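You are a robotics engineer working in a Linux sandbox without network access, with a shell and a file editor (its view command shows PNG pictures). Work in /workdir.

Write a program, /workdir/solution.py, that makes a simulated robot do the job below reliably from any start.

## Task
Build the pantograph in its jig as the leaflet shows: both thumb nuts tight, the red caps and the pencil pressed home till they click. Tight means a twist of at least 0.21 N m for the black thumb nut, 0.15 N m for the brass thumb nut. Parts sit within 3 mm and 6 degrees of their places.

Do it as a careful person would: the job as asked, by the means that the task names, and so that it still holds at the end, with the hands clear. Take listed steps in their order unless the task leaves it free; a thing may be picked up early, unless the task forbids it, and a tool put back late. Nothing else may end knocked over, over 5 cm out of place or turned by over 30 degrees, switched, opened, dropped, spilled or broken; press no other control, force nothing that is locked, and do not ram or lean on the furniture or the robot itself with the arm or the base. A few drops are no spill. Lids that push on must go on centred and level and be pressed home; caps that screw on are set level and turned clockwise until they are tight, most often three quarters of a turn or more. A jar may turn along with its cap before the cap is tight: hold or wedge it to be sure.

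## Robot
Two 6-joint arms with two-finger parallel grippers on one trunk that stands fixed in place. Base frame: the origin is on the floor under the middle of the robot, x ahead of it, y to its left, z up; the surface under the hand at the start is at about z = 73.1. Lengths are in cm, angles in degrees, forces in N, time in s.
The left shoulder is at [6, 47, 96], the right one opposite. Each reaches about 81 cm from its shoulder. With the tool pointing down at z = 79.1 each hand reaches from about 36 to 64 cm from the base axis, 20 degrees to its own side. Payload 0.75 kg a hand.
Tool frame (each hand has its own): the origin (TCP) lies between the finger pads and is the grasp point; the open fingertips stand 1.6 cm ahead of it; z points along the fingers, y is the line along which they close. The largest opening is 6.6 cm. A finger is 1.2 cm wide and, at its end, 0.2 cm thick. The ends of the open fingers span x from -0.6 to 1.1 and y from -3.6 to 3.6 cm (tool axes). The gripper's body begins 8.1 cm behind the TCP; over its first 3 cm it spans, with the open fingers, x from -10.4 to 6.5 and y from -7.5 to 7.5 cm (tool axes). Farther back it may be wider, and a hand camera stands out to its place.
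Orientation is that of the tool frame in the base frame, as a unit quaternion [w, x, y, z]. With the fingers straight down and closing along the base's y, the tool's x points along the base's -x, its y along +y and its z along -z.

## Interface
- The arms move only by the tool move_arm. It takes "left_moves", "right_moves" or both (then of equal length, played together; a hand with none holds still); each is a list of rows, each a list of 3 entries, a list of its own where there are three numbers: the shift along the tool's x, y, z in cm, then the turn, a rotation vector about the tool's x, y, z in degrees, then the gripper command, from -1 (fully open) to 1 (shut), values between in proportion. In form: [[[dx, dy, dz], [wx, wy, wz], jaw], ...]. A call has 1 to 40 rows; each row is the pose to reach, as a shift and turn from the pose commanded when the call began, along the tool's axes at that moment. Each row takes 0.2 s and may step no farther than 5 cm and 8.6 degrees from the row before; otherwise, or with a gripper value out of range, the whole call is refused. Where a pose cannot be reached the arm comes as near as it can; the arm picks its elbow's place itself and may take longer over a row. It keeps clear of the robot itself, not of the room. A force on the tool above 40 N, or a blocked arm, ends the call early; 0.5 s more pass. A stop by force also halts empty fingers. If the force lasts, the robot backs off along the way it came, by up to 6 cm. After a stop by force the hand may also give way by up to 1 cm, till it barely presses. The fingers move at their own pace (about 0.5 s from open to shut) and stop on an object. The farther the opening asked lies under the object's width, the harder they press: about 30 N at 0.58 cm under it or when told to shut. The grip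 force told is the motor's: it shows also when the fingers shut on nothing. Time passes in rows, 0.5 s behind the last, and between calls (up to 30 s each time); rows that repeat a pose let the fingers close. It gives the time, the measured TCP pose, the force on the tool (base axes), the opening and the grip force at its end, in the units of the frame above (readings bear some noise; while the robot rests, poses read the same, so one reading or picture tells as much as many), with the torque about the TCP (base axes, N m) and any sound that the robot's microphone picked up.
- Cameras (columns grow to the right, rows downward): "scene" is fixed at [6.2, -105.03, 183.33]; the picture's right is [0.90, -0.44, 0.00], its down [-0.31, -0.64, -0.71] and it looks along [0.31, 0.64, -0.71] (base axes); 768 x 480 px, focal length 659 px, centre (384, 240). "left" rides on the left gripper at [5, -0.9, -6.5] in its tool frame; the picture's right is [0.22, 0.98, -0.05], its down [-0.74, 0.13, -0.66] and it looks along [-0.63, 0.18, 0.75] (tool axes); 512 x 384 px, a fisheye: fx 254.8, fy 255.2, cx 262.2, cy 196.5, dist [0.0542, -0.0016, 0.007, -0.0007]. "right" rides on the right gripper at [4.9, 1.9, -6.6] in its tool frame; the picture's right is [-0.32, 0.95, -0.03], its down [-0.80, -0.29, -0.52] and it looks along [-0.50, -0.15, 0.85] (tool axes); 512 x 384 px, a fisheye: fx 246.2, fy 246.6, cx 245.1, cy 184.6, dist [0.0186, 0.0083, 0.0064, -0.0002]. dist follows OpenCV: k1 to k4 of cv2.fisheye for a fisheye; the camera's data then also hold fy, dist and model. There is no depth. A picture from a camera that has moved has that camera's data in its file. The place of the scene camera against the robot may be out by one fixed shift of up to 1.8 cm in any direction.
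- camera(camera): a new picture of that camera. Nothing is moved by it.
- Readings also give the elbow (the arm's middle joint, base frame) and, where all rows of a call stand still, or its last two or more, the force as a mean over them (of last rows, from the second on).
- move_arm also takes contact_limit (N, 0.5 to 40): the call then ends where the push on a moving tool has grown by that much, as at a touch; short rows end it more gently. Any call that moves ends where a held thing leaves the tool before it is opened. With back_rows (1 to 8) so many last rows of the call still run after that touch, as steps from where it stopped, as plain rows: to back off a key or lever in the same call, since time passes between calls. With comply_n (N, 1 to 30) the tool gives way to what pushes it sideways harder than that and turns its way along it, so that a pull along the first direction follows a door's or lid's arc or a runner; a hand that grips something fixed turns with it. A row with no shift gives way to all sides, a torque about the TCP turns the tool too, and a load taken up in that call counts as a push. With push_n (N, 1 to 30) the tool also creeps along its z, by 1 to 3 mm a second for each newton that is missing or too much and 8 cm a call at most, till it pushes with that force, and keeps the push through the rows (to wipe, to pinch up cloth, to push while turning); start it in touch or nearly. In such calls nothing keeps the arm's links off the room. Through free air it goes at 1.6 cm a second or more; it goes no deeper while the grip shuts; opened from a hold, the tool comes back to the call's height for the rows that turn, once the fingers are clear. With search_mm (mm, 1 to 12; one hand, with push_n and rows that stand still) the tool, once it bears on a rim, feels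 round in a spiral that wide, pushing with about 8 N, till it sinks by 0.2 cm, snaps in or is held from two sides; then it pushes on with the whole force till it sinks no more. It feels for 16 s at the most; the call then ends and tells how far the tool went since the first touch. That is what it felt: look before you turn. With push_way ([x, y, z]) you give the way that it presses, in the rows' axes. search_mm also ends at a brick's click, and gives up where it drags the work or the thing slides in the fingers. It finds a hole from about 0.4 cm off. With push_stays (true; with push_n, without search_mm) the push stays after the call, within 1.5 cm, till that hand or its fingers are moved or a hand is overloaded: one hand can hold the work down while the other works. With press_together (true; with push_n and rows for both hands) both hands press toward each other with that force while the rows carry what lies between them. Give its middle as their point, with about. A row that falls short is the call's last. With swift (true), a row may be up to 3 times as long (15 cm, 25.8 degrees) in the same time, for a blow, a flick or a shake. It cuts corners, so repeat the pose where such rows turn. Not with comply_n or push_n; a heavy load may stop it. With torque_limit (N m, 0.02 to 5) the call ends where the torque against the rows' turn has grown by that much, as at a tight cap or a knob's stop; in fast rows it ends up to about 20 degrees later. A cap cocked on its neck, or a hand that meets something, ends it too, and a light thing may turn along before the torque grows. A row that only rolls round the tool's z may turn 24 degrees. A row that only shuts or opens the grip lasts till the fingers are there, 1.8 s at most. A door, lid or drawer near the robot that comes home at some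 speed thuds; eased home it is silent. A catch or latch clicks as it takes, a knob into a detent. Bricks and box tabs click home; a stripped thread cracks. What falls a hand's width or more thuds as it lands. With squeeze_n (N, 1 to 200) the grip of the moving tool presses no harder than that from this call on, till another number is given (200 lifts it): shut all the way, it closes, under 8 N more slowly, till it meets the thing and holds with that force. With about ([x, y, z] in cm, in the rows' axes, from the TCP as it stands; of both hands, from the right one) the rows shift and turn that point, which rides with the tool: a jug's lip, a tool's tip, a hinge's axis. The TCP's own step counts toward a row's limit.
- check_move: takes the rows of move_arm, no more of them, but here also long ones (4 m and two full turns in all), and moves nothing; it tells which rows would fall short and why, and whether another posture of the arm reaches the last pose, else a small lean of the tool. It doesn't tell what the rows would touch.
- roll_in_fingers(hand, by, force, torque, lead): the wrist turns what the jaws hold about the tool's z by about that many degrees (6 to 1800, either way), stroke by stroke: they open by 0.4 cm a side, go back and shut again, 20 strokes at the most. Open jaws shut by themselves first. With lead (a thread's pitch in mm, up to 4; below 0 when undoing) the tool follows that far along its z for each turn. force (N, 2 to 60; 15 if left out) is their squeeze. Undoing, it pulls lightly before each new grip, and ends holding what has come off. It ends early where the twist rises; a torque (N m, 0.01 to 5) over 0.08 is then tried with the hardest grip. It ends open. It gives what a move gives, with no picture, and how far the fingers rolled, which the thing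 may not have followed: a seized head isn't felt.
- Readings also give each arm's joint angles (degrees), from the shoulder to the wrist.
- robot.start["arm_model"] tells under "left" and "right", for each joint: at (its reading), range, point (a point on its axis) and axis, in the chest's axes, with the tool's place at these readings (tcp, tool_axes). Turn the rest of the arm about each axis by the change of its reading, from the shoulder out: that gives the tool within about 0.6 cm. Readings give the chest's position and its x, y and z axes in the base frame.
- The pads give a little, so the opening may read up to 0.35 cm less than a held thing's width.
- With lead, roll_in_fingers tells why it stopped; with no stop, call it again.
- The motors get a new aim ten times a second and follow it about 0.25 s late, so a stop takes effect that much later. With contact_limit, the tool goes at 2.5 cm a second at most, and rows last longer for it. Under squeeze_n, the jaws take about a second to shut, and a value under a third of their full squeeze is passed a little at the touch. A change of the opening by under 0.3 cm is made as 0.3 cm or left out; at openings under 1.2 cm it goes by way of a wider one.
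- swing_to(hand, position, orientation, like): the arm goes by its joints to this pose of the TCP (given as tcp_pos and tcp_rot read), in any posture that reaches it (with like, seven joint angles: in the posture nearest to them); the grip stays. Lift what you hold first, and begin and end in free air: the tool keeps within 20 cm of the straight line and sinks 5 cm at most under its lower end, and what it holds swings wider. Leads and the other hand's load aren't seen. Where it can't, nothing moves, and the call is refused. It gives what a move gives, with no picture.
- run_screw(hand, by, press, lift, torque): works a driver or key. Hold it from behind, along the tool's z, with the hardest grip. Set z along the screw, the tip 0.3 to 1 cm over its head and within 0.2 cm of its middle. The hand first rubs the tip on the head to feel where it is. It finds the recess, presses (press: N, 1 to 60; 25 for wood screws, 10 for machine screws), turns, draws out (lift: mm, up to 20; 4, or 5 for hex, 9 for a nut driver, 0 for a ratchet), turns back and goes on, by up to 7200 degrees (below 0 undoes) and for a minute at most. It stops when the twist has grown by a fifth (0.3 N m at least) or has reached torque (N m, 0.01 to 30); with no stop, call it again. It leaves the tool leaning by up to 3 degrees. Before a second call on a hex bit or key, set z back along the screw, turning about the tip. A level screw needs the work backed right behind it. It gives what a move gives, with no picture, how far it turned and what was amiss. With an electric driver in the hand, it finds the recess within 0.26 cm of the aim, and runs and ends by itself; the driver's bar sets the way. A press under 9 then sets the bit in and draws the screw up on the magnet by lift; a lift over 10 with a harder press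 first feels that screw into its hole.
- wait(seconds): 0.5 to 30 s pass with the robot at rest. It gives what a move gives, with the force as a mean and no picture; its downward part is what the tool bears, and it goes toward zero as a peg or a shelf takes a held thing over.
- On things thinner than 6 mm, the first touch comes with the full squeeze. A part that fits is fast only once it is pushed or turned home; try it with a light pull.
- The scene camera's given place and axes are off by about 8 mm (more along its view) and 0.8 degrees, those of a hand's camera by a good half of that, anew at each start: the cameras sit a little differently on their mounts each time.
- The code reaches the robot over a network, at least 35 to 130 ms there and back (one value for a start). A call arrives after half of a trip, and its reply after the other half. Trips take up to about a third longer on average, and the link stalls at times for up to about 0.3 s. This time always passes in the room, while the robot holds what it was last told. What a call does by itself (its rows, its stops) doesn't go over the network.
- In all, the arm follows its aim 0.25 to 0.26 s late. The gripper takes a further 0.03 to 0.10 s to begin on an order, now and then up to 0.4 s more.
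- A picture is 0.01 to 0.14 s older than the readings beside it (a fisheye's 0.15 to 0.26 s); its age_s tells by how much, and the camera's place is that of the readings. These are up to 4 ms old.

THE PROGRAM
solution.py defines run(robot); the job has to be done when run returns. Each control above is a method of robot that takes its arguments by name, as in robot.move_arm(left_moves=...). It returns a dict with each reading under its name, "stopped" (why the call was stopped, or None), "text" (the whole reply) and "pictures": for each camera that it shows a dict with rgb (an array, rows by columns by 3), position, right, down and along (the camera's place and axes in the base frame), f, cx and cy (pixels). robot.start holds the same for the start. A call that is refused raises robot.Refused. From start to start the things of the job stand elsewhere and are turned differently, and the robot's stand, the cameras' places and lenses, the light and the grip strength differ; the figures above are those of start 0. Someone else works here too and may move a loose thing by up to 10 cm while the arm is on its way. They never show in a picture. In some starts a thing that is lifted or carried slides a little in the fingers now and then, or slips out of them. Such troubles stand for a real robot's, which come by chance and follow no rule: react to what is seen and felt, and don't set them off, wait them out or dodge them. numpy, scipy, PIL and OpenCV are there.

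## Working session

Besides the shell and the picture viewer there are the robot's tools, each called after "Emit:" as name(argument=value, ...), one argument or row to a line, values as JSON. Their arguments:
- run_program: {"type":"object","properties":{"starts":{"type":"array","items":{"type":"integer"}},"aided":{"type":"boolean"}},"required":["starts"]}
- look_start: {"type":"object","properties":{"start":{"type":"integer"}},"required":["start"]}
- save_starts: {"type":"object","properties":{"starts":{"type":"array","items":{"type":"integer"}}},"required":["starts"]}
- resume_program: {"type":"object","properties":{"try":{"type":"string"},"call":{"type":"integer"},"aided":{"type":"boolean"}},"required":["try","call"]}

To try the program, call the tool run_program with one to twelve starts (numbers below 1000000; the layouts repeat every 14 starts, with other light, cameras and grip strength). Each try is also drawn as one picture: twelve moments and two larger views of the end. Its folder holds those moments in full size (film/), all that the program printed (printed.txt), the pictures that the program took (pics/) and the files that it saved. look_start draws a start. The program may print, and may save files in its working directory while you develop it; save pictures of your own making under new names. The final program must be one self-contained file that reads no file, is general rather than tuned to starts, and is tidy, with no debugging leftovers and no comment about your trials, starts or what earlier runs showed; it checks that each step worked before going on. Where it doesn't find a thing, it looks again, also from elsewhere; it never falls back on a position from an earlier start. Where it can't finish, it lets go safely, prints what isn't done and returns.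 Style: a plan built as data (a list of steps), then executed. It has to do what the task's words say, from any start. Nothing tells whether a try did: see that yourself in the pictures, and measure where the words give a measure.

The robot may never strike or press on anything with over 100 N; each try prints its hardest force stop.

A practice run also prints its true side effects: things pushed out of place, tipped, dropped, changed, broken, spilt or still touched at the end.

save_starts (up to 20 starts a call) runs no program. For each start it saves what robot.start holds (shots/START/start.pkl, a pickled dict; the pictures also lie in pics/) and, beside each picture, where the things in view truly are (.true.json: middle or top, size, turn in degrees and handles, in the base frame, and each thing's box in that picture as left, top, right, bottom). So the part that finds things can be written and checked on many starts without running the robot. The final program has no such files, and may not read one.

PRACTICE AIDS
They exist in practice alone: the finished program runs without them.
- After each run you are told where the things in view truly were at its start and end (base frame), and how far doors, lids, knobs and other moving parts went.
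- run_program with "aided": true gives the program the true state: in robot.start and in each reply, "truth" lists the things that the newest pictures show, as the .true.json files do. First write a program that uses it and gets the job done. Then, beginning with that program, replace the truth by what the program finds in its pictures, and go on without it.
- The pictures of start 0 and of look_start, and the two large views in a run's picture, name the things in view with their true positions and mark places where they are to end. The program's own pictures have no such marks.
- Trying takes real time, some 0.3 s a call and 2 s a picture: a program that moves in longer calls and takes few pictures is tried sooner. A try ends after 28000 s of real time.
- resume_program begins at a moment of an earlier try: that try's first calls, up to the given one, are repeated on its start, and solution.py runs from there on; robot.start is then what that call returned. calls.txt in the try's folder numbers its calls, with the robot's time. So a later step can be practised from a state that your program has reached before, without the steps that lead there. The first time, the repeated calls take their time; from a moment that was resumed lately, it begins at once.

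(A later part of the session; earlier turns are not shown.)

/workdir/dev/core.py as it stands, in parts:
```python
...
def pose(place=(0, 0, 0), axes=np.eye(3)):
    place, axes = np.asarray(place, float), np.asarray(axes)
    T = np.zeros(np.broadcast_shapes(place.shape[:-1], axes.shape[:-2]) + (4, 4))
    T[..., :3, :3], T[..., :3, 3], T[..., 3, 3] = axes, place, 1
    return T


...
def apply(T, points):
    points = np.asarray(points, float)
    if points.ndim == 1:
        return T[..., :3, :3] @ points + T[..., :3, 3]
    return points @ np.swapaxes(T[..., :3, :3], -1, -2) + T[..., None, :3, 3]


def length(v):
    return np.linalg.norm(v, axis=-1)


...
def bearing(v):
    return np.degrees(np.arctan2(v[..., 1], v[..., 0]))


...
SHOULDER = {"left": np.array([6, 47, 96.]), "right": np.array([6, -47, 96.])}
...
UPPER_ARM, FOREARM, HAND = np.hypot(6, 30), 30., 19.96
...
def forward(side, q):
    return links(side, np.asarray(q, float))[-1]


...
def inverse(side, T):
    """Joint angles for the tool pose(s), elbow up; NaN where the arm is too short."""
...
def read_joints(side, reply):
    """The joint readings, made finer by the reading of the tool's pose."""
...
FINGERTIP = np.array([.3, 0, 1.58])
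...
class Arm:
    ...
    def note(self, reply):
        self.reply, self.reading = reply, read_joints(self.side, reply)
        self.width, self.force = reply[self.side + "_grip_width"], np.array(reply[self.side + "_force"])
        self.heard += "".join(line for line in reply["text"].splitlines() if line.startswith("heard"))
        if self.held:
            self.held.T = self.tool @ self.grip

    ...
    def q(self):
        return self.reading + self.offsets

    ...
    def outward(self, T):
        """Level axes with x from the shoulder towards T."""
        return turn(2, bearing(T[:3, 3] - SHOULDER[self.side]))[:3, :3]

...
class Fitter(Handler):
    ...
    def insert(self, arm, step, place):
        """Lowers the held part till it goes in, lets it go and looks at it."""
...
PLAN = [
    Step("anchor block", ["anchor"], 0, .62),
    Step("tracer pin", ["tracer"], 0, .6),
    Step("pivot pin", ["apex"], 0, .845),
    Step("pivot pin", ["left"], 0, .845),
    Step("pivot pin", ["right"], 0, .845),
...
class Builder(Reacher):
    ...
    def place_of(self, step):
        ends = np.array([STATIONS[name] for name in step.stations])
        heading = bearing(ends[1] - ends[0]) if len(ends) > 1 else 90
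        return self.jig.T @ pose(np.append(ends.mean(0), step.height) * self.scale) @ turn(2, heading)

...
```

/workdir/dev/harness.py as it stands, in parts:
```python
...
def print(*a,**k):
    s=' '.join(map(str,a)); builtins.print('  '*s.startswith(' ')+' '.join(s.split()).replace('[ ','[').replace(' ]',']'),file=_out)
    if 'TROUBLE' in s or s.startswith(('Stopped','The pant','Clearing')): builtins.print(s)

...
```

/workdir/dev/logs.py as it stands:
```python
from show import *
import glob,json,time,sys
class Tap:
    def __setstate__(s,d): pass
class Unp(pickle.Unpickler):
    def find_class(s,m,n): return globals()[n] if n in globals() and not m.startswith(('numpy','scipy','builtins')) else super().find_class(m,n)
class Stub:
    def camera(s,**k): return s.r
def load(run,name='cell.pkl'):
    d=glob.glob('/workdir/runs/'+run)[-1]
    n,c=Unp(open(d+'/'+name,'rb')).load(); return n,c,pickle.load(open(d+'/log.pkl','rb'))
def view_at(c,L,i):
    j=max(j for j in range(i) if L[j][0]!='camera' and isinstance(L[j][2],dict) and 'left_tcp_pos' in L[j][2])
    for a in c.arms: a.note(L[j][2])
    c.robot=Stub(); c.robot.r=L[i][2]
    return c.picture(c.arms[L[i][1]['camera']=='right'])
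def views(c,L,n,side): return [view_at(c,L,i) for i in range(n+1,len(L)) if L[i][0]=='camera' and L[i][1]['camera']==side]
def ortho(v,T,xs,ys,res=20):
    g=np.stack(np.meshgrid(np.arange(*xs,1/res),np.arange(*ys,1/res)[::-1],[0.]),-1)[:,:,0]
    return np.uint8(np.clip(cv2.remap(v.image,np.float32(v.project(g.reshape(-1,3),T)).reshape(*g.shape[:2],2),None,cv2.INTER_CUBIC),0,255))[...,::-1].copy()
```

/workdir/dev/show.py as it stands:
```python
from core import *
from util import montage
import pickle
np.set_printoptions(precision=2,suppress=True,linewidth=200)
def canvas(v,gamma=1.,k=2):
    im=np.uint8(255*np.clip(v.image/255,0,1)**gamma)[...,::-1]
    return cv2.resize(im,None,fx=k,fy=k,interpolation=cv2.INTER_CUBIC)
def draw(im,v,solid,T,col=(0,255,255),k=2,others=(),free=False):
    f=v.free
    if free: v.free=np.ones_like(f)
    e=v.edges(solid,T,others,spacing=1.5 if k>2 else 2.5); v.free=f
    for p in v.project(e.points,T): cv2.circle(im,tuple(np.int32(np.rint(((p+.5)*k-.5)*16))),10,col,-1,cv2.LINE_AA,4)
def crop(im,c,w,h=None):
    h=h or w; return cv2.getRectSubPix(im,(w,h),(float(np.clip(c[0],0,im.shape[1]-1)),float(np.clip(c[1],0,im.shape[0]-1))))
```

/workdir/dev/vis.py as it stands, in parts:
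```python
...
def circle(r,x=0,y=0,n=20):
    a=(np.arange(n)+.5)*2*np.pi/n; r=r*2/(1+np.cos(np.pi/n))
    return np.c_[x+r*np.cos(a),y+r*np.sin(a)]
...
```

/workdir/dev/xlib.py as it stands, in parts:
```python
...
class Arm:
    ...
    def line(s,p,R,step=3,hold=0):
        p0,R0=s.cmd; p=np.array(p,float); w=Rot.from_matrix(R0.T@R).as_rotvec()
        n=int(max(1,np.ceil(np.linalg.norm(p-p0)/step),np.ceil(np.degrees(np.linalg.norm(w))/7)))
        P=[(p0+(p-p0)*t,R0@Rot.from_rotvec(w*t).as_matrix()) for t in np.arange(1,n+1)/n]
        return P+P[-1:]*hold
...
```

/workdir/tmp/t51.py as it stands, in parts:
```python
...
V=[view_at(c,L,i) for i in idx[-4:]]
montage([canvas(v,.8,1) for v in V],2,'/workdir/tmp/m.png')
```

```bash
cd /workdir; cat > dev/tips.py <<'E'
"""tips.py RUN side step a b [truth names]: fingertip against a step's place, call by call"""
from logs import *
import os
np.set_printoptions(precision=2,suppress=True,linewidth=200)
run=sys.argv[1]
n,c,L=load(run,os.path.basename(sorted(glob.glob('/workdir/runs/'+run+'/cell_*'))[-1]))
T=c.place_of(PLAN[int(sys.argv[3])]); a=c.arms[sys.argv[2]=='right']; a.held=None; print('place',T[:3,3],c.scale)
for i in range(int(sys.argv[4]),int(sys.argv[5])):
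    nm,k,r=L[i]
    if nm=='camera' or a.side+'_moves' not in k: continue
    a.note(r); d=(apply(a.tool,FINGERTIP)-T[:3,3])@a.outward(T)
    tr=[(t['centre'],t['tilt']) for t in r.get('truth') or [] if t['name'] in sys.argv[6:] and length(np.array(t['centre'])-T[:3,3])<18]
    print(i,len(k[a.side+'_moves']),d,'w%.1f'%a.width,(a.force@a.outward(T)).round().astype(int),'q1 %.1f/%.1f'%(a.q[1],0),*tr[:2])
E
python3 dev/tips.py 062_start59 right 14 708 735 "green pencil" | cut -c1-110; python3 dev/sn.py 062_start59 pencil | cut -c1-300
```

```text
place [ 47.59 -12.95  73.31] 0.9546006593085447
708 12 [  5.13 -22.41  10.56] w0.6 [-11   5  -1] q1 49.7/0.0
709 24 [ 1.22  0.93 10.95] w0.6 [ 2 -1  3] q1 31.2/0.0 ([47.4, -12.2, 82.5], 6)
713 5 [ 1.13  0.99 10.35] w0.6 [6 0 2] q1 31.3/0.0 ([47.3, -12.2, 81.9], 5)
714 3 [ 1.14  0.76 10.31] w0.6 [ 5 -1  2] q1 31.3/0.0 ([47.5, -12.4, 81.9], 5)
715 3 [ 1.17  0.64 10.31] w0.6 [3 1 0] q1 31.3/0.0 ([47.6, -12.5, 81.8], 5)
716 3 [ 0.99  0.42 10.07] w0.6 [5 0 1] q1 31.3/0.0 ([47.6, -12.8, 81.6], 5)
717 2 [ 0.88  0.32 10.03] w0.6 [-6  0 -2] q1 31.2/0.0 ([47.5, -12.9, 81.6], 5)
718 2 [ 0.9   0.28 10.04] w0.6 [-8  0  0] q1 31.2/0.0 ([47.6, -12.9, 81.6], 5)
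719 6 [1.08 0.34 9.81] w0.6 [6 0 5] q1 31.2/0.0 ([47.7, -12.8, 81.3], 5)
720 8 [1.23 0.27 9.66] w0.6 [ 9 -1  6] q1 31.2/0.0 ([47.8, -12.8, 81.2], 7)
721 2 [ 1.07  0.32 10.13] w0.6 [-7  0 -1] q1 31.2/0.0 ([47.6, -12.9, 81.7], 8)
722 2 [ 0.91  0.25 10.05] w0.6 [0 0 0] q1 31.2/0.0 ([47.5, -13.0, 81.6], 8)
723 1 [ 0.99  0.21 10.07] w0.6 [1 0 1] q1 31.3/0.0 ([47.6, -13.0, 81.6], 8)
724 1 [ 0.99  0.18 10.08] w0.6 [-2  0  0] q1 31.3/0.0 ([47.6, -13.0, 81.6], 8)
725 1 [ 1.08  0.03 10.13] w0.6 [2 1 1] q1 31.2/0.0 ([47.8, -13.1, 81.7], 8)
726 1 [ 1.02 -0.06 10.09] w0.6 [2 0 1] q1 31.2/0.0 ([47.8, -13.2, 81.7], 8)
727 5 [1.06 0.08 9.81] w0.6 [ 6 -1  4] q1 31.3/0.0 ([47.8, -13.1, 81.4], 7)
728 7 [1.07 0.15 9.42] w0.6 [10  0  4] q1 31.2/0.0 ([47.7, -13.1, 81.0], 9)
729 5 [1.28 0.21 9.2 ] w0.6 [7 0 6] q1 31.2/0.0 ([47.7, -13.0, 80.8], 12)
730 5 [1.18 0.3  8.73] w0.6 [ 8 -1  4] q1 31.2/0.0 ([47.5, -13.0, 80.3], 13)
731 5 [1.21 0.39 8.38] w0.6 [ 7 -1  4] q1 31.2/0.0 ([47.4, -13.0, 80.0], 15)
732 4 [1.31 0.46 8.28] w0.6 [ 8 -1  4] q1 31.2/0.0 ([47.4, -12.9, 79.9], 16)
733 3 [1.22 0.6  8.07] w0.6 [ 7 -1  3] q1 31.2/0.0 ([47.2, -12.9, 79.7], 18)
734 2 [1.09 0.65 7.93] w1.9 [-2  1 -1] q1 31.2/0.0 ([48.7, -11.3, 76.5], 88)
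87 n701 grasp  0.75 | 88 n712 in_hand  0.61 | 89 n712 in_hand  0.61 | 90 n737 inspect NO  0.10 | 91 n739 inspect NO  0.11 | 92 n745 inspect NO  0.12 | 93 n756 grasp  0.58 | 94 n767 in_hand  0.60 | 95 n767 in_hand NO  0.46 | 96 n786 inspect NO  0.24 | 97 n788 inspect NO  0.24 | 98 n794 inspect NO  0.
```

```bash
cd /workdir && cat > tmp/t56.py <<'E'
import sys; sys.path.insert(0,'/workdir/dev')
from logs import *
np.set_printoptions(precision=1,suppress=True,linewidth=200)
for d in sorted(glob.glob('/workdir/runs/%s*'%sys.argv[1])):
    o={'left':[],'right':[]}
    for f in sorted(glob.glob(d+'/cell_*')):
        n,c=Unp(open(f,'rb')).load()
        for a in c.arms: o[a.side].append((a.reading-a.aim)[int(sys.argv[2])])
    print(d[-2:],np.array(o['left']),np.array(o['right']))
E
python3 tmp/t56.py 062 0 | sed 's/  */ /g;s/0\././g'; grep -n "^  \[" runs/062_start59/trace.txt | grep -v "snap\|torque" | cut -c1-200 | head
```

```text
56 [-.1 .2 -.2 .2 .1 .2 . . .2 .2 -. .1 .2 -. -.1 . ] [ .3 . . -.1 -. -. -.1 -. -.1 -. -. -. -. -.1 .2 -.1]
57 [ .3 -.1 . .1 .3 .1 . .1 .2 .1 -.2 -.2 .1 -.2 -.2 -. ] [-. .1 -.1 -. -.1 -.1 .1 -.1 -.1 -. -. .1 -.1 . -.3 -. ]
59 [ .2 . .3 .1 -.1 -.1 . .1 . .4 . -. -.2 .1 -.2] [-.1 .3 -.1 -.2 -.2 -. . -.1 -.1 .1 -. . -.1 1. 1. ]
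60 [ .3 .2 .1 .1 .1 .2 . .1 .1 .1 .2 -.1] [ .5 -.1 .1 -. -. .1 . . -.1 -. . . ]
62 [ .2 -. .1 .1 .1 .1 -.1 -. .2 .2] [ .2 . . -. . . -.2 -.2 -.1 -.1]
63 [-.2 .2 .2 .2 .1 .1 . . .2 .1 .2 -.2 .1 -.2 -.2 . ] [-.1 .1 -.1 -. . -. -.1 -.1 -. -. -. .3 . .2 .3 -.1]
64 [-.1 . -. .1 .2 .1 -. -. .1 .1 . -. .2 .5 .1 -. ] [ .2 .2 -. . .1 . .1 -.2 -.1 -. . .1 -.1 .2 .3 -. ]
65 [-.3 .2 .2 .1 .1 .2 -. . . .1 .1 -.2 .1 -.2 -.2 -.1] [ .1 .1 -. -.1 -.1 -.1 -.3 -. -.1 . -. .1 -.1 .1 .2 .1]
66 [-.1 . .1 -.1 .1 .1 -. .1 .1 .2 . -.2 .1 .1 . -. ] [ .1 .2 . -.1 -. -. -.1 -.2 .1 -. -.2 .1 -. -.1 .2 . ]
67 [-.3 -.1 . . .1 .1 -. . .1 .1 .1 -.2 .1 -.3 -.1 -. ] [ . .2 -. -.1 -. -. .1 -.2 -. -. -. -.1 -.1 .1 .1 -.1]
68 [-.2 . .2 . .2 .2 . . -. .1 .1 -. .1] [-. -.2 -. . .1 -.1 .2 -.1 -. -. -. .1 -. ]
69 [-.3 -. .3 .1 .1 .3 .1 -.1 . .1 .2 -.1 . ] [ .5 .1 -.1 .1 .1 . .2 . .1 -.1 . .4 .1]
230:  [842] move_arm: None ['heard: pop']
234:  [857] move_arm: None ['heard: pop']
```

```bash
cd /workdir && grep "^[0-9]* b" runs/062_start59/trace.txt; cat > tmp/t57.py <<'E'
import sys; sys.path.insert(0,'/workdir/dev')
from logs import *
np.set_printoptions(precision=2,suppress=True,linewidth=200)
d='/workdir/runs/062_start59'; L=pickle.load(open(d+'/log.pkl','rb'))
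for f in sorted(glob.glob(d+'/cell_*'))[-3:]:
    n,c=Unp(open(f,'rb')).load(); print(n,c.arms[1].adrift,c.arms[1].reading-c.arms[1].aim)
n,c=Unp(open(sorted(glob.glob(d+'/cell_*'))[-3],'rb')).load(); T=forward('right',c.arms[1].aim); out=[]
for i in range(n+1,715):
    nm,k,r=L[i]
    if nm=='swing_to' and k['hand']=='right': T=pose(k['position'],Rotation.from_quat(np.roll(k['orientation'],-1)).as_matrix())
    elif 'right_moves' in k: x=k['right_moves'][-1]; T=T@pose(x[0],Rotation.from_rotvec(x[1],degrees=True).as_matrix())
    else: continue
    q=read_joints('right',r)
    if r['stopped']: T=forward('right',q)
    out.append('%d %s %d %s %s'%(i,nm[:4],len(k.get('right_moves',[])),(q-inverse('right',T))[:3],(r['stopped'] or '')))
print('\n'.join(out[-30:-8]))
E
python3 tmp/t57.py | cut -c1-150
```

```text
486 brass thumb nut ['tracer']
591 black thumb nut ['anchor']
486 False [-0.05  2.17  0.72 -0.36 -0.28  0.24]
591 False [ 0.96  1.26 -0.2  -0.41  0.7   0.89]
699 False [ 0.98  2.15 -0.5   0.03  0.89  0.51]
504 move 7 [-0.01  2.23  1.08] 
507 move 33 [ 0.96  1.26 -0.2 ] 
592 move 29 [0.24 0.68 0.51] 
594 move 4 [ 0.43  1.94 -0.49] 
595 move 2 [ 0.44  1.95 -0.39] 
596 move 1 [ 0.48  1.95 -0.42] 
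597 move 1 [ 0.56  1.95 -0.49] 
598 move 1 [ 0.52  1.94 -0.5 ] 
599 move 2 [ 0.51  1.93 -0.49] 
600 move 4 [0.32 1.95 0.68] 
602 move 25 [ 0.14  1.18 -0.93] 
604 move 4 [ 0.45  1.96 -1.07] 
605 move 2 [ 0.42  1.94 -0.86] 
606 move 2 [ 0.43  1.96 -0.8 ] 
607 move 2 [ 0.42  1.95 -0.76] 
608 move 7 [0.21 2.03 0.11] 
609 move 28 [ 0.88  2.19 -0.71] 
619 move 31 [0.26 0.98 0.45] 
631 move 30 [ 0.98  2.15 -0.5 ] 
700 move 30 [ 0.45  1.23 -1.33] 
702 move 5 [ 0.82  2.45 -0.85] 
703 move 4 [ 0.92  2.49 -0.75] 
```

```bash
cd /workdir && sed -i "s/(q-inverse('right',T))\[:3\],(r\['stopped'\] or '')/(q-inverse('right',T)),[l for l in r['text'].split('\\\\n') if not l.startswith(('left_','right_','clock','chest','stops so far'))]/; s/out\[-30:-8\]/out[:17]/" tmp/t57.py; python3 tmp/t57.py | cut -c1-250
```

```text
486 False [-0.05  2.17  0.72 -0.36 -0.28  0.24]
591 False [ 0.96  1.26 -0.2  -0.41  0.7   0.89]
699 False [ 0.98  2.15 -0.5   0.03  0.89  0.51]
487 move 18 [ 0.21  0.28 -0.18 -0.09  0.52  0.06] ["right joints allow a turn about the tool's z of: [170.0, -170.0]"]
489 move 5 [ 0.21  1.7  -0.09 -0.39  0.47  0.61] ["right joints allow a turn about the tool's z of: [170.0, -170.0]"]
490 move 1 [ 0.19  1.7  -0.29 -0.23  0.79  0.31] ["right joints allow a turn about the tool's z of: [170.0, -170.0]"]
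491 move 1 [ 0.18  1.71 -0.26 -0.17  0.8   0.22] ["right joints allow a turn about the tool's z of: [170.0, -170.0]"]
492 move 1 [ 0.18  1.73  0.1  -0.33  0.53  0.19] ["right joints allow a turn about the tool's z of: [170.0, -170.0]"]
493 move 2 [ 0.19  1.73  0.11 -0.11  0.53 -0.1 ] ["right joints allow a turn about the tool's z of: [170.0, -170.0]"]
494 move 4 [ 0.02  1.81  0.82 -0.   -0.26 -0.07] ["right joints allow a turn about the tool's z of: [170.0, -170.0]"]
495 move 21 [-0.09  0.7  -0.43 -0.09  0.34 -0.05] ["right joints allow a turn about the tool's z of: [170.0, -170.0]"]
499 move 1 [ 0.16  2.18 -0.24 -0.15  0.56  0.18] ["right joints allow a turn about the tool's z of: [170.0, -170.0]"]
500 move 1 [ 0.08  2.12 -0.34  0.01  0.66  0.13] ["right joints allow a turn about the tool's z of: [170.0, -170.0]"]
501 move 9 [-0.08  2.05 -0.56 -0.05  0.78  0.1 ] ["right joints allow a turn about the tool's z of: [170.0, -170.0]"]
502 move 7 [ 0.01  1.71 -0.21 -0.22  0.58  0.26] ["right joints allow a turn about the tool's z of: [170.0, -170.0]"]
503 move 2 [ 0.02  1.75 -0.27 -0.26  0.69  0.27] ["right joints allow a turn about the tool's z of: [170.0, -170.0]"]
504 move 7 [-0.01  2.23  1.08 -0.03 -0.56  0.13] ["right joints allow a turn about the tool's z of: [170.0, -170.0]"]
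507 move 33 [ 0.96  1.26 -0.2  -0.41  0.7   0.89] ["right joints allow a turn about the tool's z of: [170.0, -170.0]"]
592 move 29 [0.24 0.68 0.51 0.26 0.14 0.21] ["right joints allow a turn about the tool's z of: [170.0, -170.0]"]
594 move 4 [ 0.43  1.94 -0.49  0.37  0.82  0.02] ["right joints allow a turn about the tool's z of: [170.0, -170.0]"]
```

```bash
cd /workdir && cat > tmp/t58.py <<'E'
import sys; sys.path.insert(0,'/workdir/dev')
from logs import *
np.set_printoptions(precision=2,suppress=True,linewidth=200)
H=110; img=np.full((H*12,1000,3),255,np.uint8); row=0
for d in sorted(glob.glob('/workdir/runs/%s*'%sys.argv[1])):
    try: L=pickle.load(open(d+'/log.pkl','rb'))
    except Exception: continue
    y0=row*H+H//2; row+=1
    for v in (-.5,0,.5): cv2.line(img,(0,int(y0-v*50)),(999,int(y0-v*50)),(200,200,200))
    cv2.putText(img,d[-2:],(2,y0-30),0,.5,(0,0,0))
    for side,col in (('left',(255,0,0)),('right',(0,0,255))):
        T=None
        for i,(nm,k,r) in enumerate(L):
            if not isinstance(r,dict): continue
            if nm=='swing_to' and k['hand']==side: T=pose(k['position'],Rotation.from_quat(np.roll(k['orientation'],-1)).as_matrix()); cv2.line(img,(i,y0+40),(i,y0+50),col)
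            elif side+'_moves' in k and T is not None: x=k[side+'_moves'][-1]; T=T@pose(x[0],Rotation.from_rotvec(x[1],degrees=True).as_matrix())
            else: continue
            q=read_joints(side,r)
            if r['stopped']: T=forward(side,q)
            w=T[:3,3]-HAND*T[:3,2]-SHOULDER[side]; e=np.radians(q[0]-bearing(w))*length(w[:2])
            cv2.circle(img,(i,int(y0-np.clip(e,-1,1)*50)),1,col,-1)
cv2.imwrite('/workdir/tmp/m.png',img[:row*H])
E
python3 tmp/t58.py 062
```

```text
(no output)
```

View /workdir/tmp/m.png

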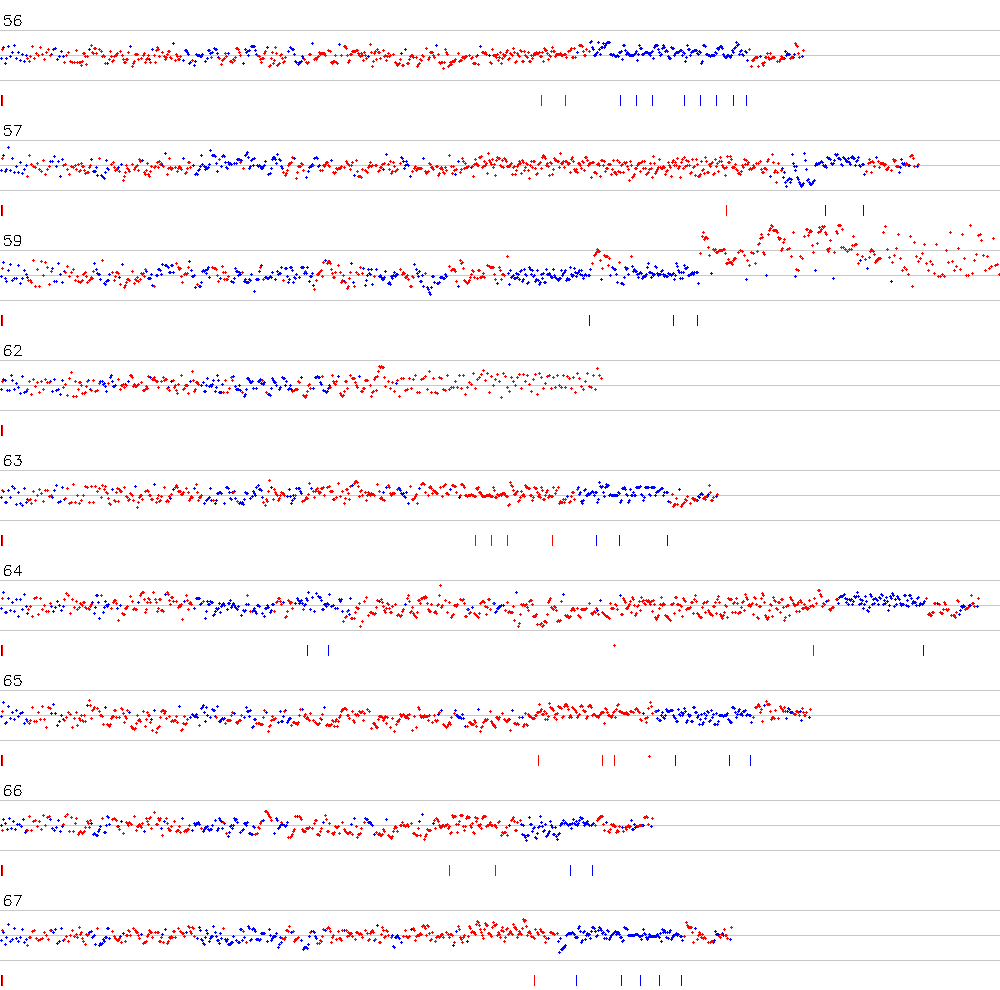

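```bash
cd /workdir; python3 dev/tips.py 062_start62 right 9 366 392 "pivot cap" | cut -c1-110; cat dev/pics.py | head -12
```

```text
place [67.49 -3.76 75.98] 1.0149469012594925
366 2 [0.17 0.02 1.24] w2.9 [ 4  0 -1] q1 68.3/0.0 ([67.2, -4.4, 76.9], 0)
367 7 [-0.2   0.12  2.52] w2.9 [-5  0 -3] q1 69.2/0.0 ([67.2, -4.4, 76.9], 0)
370 7 [ 0.22 -0.03  3.48] w0.0 [-17   1   3] q1 67.3/0.0 ([67.2, -4.4, 76.9], 0)
371 4 [ 0.23 -0.11  2.67] w0.0 [10 -1 -1] q1 67.0/0.0 ([67.2, -4.4, 76.9], 0)
372 1 [ 0.25 -0.02  2.54] w0.0 [11 -1 -1] q1 66.9/0.0 ([67.2, -4.4, 76.9], 0)
373 1 [0.25 0.08 2.5 ] w0.0 [11  0 -2] q1 66.9/0.0 ([67.2, -4.4, 76.9], 0)
374 1 [ 0.13 -0.    2.28] w0.0 [13 -1 -3] q1 66.8/0.0 ([67.2, -4.4, 76.9], 0)
375 4 [0.15 0.14 2.21] w0.0 [12 -1 -1] q1 66.7/0.0 ([67.2, -4.4, 76.9], 0)
376 6 [0.09 0.03 2.15] w0.0 [5 0 7] q1 66.6/0.0 ([67.1, -4.4, 76.9], 1)
377 6 [0.   0.4  2.07] w0.0 [-2  1 14] q1 66.5/0.0 ([67.1, -4.4, 76.8], 6)
378 6 [-0.03  0.55  2.03] w0.0 [ 1  2 15] q1 66.5/0.0 ([67.1, -4.4, 76.8], 6)
379 6 [-0.18  0.69  1.66] w0.0 [ 4  1 18] q1 66.6/0.0 ([67.2, -4.5, 76.8], 7)
380 6 [-0.17  0.66  1.66] w0.0 [-4  1 21] q1 66.6/0.0 ([67.2, -4.5, 76.8], 8)
381 6 [-0.24  0.69  1.63] w0.0 [13  0 25] q1 66.5/0.0 ([67.1, -4.5, 76.8], 8)
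382 6 [-0.28  0.65  1.6 ] w0.0 [ 9  2 26] q1 66.5/0.0 ([67.1, -4.5, 76.8], 8)
383 6 [-0.36  0.67  1.57] w0.0 [15  3 25] q1 66.3/0.0 ([67.0, -4.5, 76.8], 8)
384 4 [-0.3   0.89  1.64] w0.0 [ 7  0 -2] q1 66.4/0.0 ([67.1, -4.5, 76.9], 7)
385 7 [-0.14  0.73  4.57] w0.0 [ 7 -1 -2] q1 66.1/0.0 ([67.5, -4.4, 80.0], 23)
388 18 [-3.57 -0.33  5.82] w0.0 [-7  0  2] q1 61.6/0.0 ([63.9, -6.8, 80.8], 53)
390 17 [-2.32  0.65  3.75] w0.0 [-11  -1   3] q1 61.2/0.0 ([65.5, -5.9, 79.1], 17)
import pickle,numpy as np,cv2,sys,glob
L=pickle.load(open(glob.glob('/workdir/runs/'+sys.argv[1])[0]+'/log.pkl','rb')); ims=[]
for i in map(int,sys.argv[2:]):
    n,k,r=L[i]; im=np.array(r['pictures'][k['camera']]['rgb']).copy(); cv2.putText(im,'%d %s'%(i,k['camera']),(5,20),0,.6,(255,0,0),2); ims.append(im)
ims+=[ims[0]*0]*(len(ims)%2)
cv2.imwrite('/workdir/tmp/a.png',np.vstack([np.hstack(ims[i:i+2]) for i in range(0,len(ims),2)])[...,::-1])
```

```bash
cd /workdir && ls && wc -l src/* && cat dev/mk.sh && cat dev/x9.py
```

```text
__pycache__
dev
pics
runs
shots
solution.py
src
start0
tmp
    23 src/00_head.py
   142 src/10_geometry.py
   262 src/20_solids.py
   271 src/30_vision.py
   239 src/40_arm.py
   134 src/50_rig.py
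   357 src/60_cell.py
   105 src/70_planner.py
   192 src/80_handling.py
   151 src/82_fitting.py
   107 src/85_fasten.py
   114 src/87_reach.py
   102 src/90_plan.py
  2199 total
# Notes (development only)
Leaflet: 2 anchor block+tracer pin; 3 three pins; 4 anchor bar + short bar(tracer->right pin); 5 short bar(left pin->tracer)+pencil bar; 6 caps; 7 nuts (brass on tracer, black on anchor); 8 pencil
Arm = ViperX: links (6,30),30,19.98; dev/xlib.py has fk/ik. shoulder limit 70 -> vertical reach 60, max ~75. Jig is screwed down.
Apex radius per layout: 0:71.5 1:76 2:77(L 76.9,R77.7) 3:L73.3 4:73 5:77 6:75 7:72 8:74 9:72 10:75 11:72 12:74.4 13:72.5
Overhead posture is BLOCKED (arm near body at q1<-93.5): not usable. Far apex ideas: tilted pin insertion, fingertip grips, press via held nut.
#!/bin/bash
cd /workdir; cat src/*.py > dev/core.py; cat dev/core.py dev/harness.py "$@" > solution.py; python3 -m py_compile solution.py; date
main=job
```

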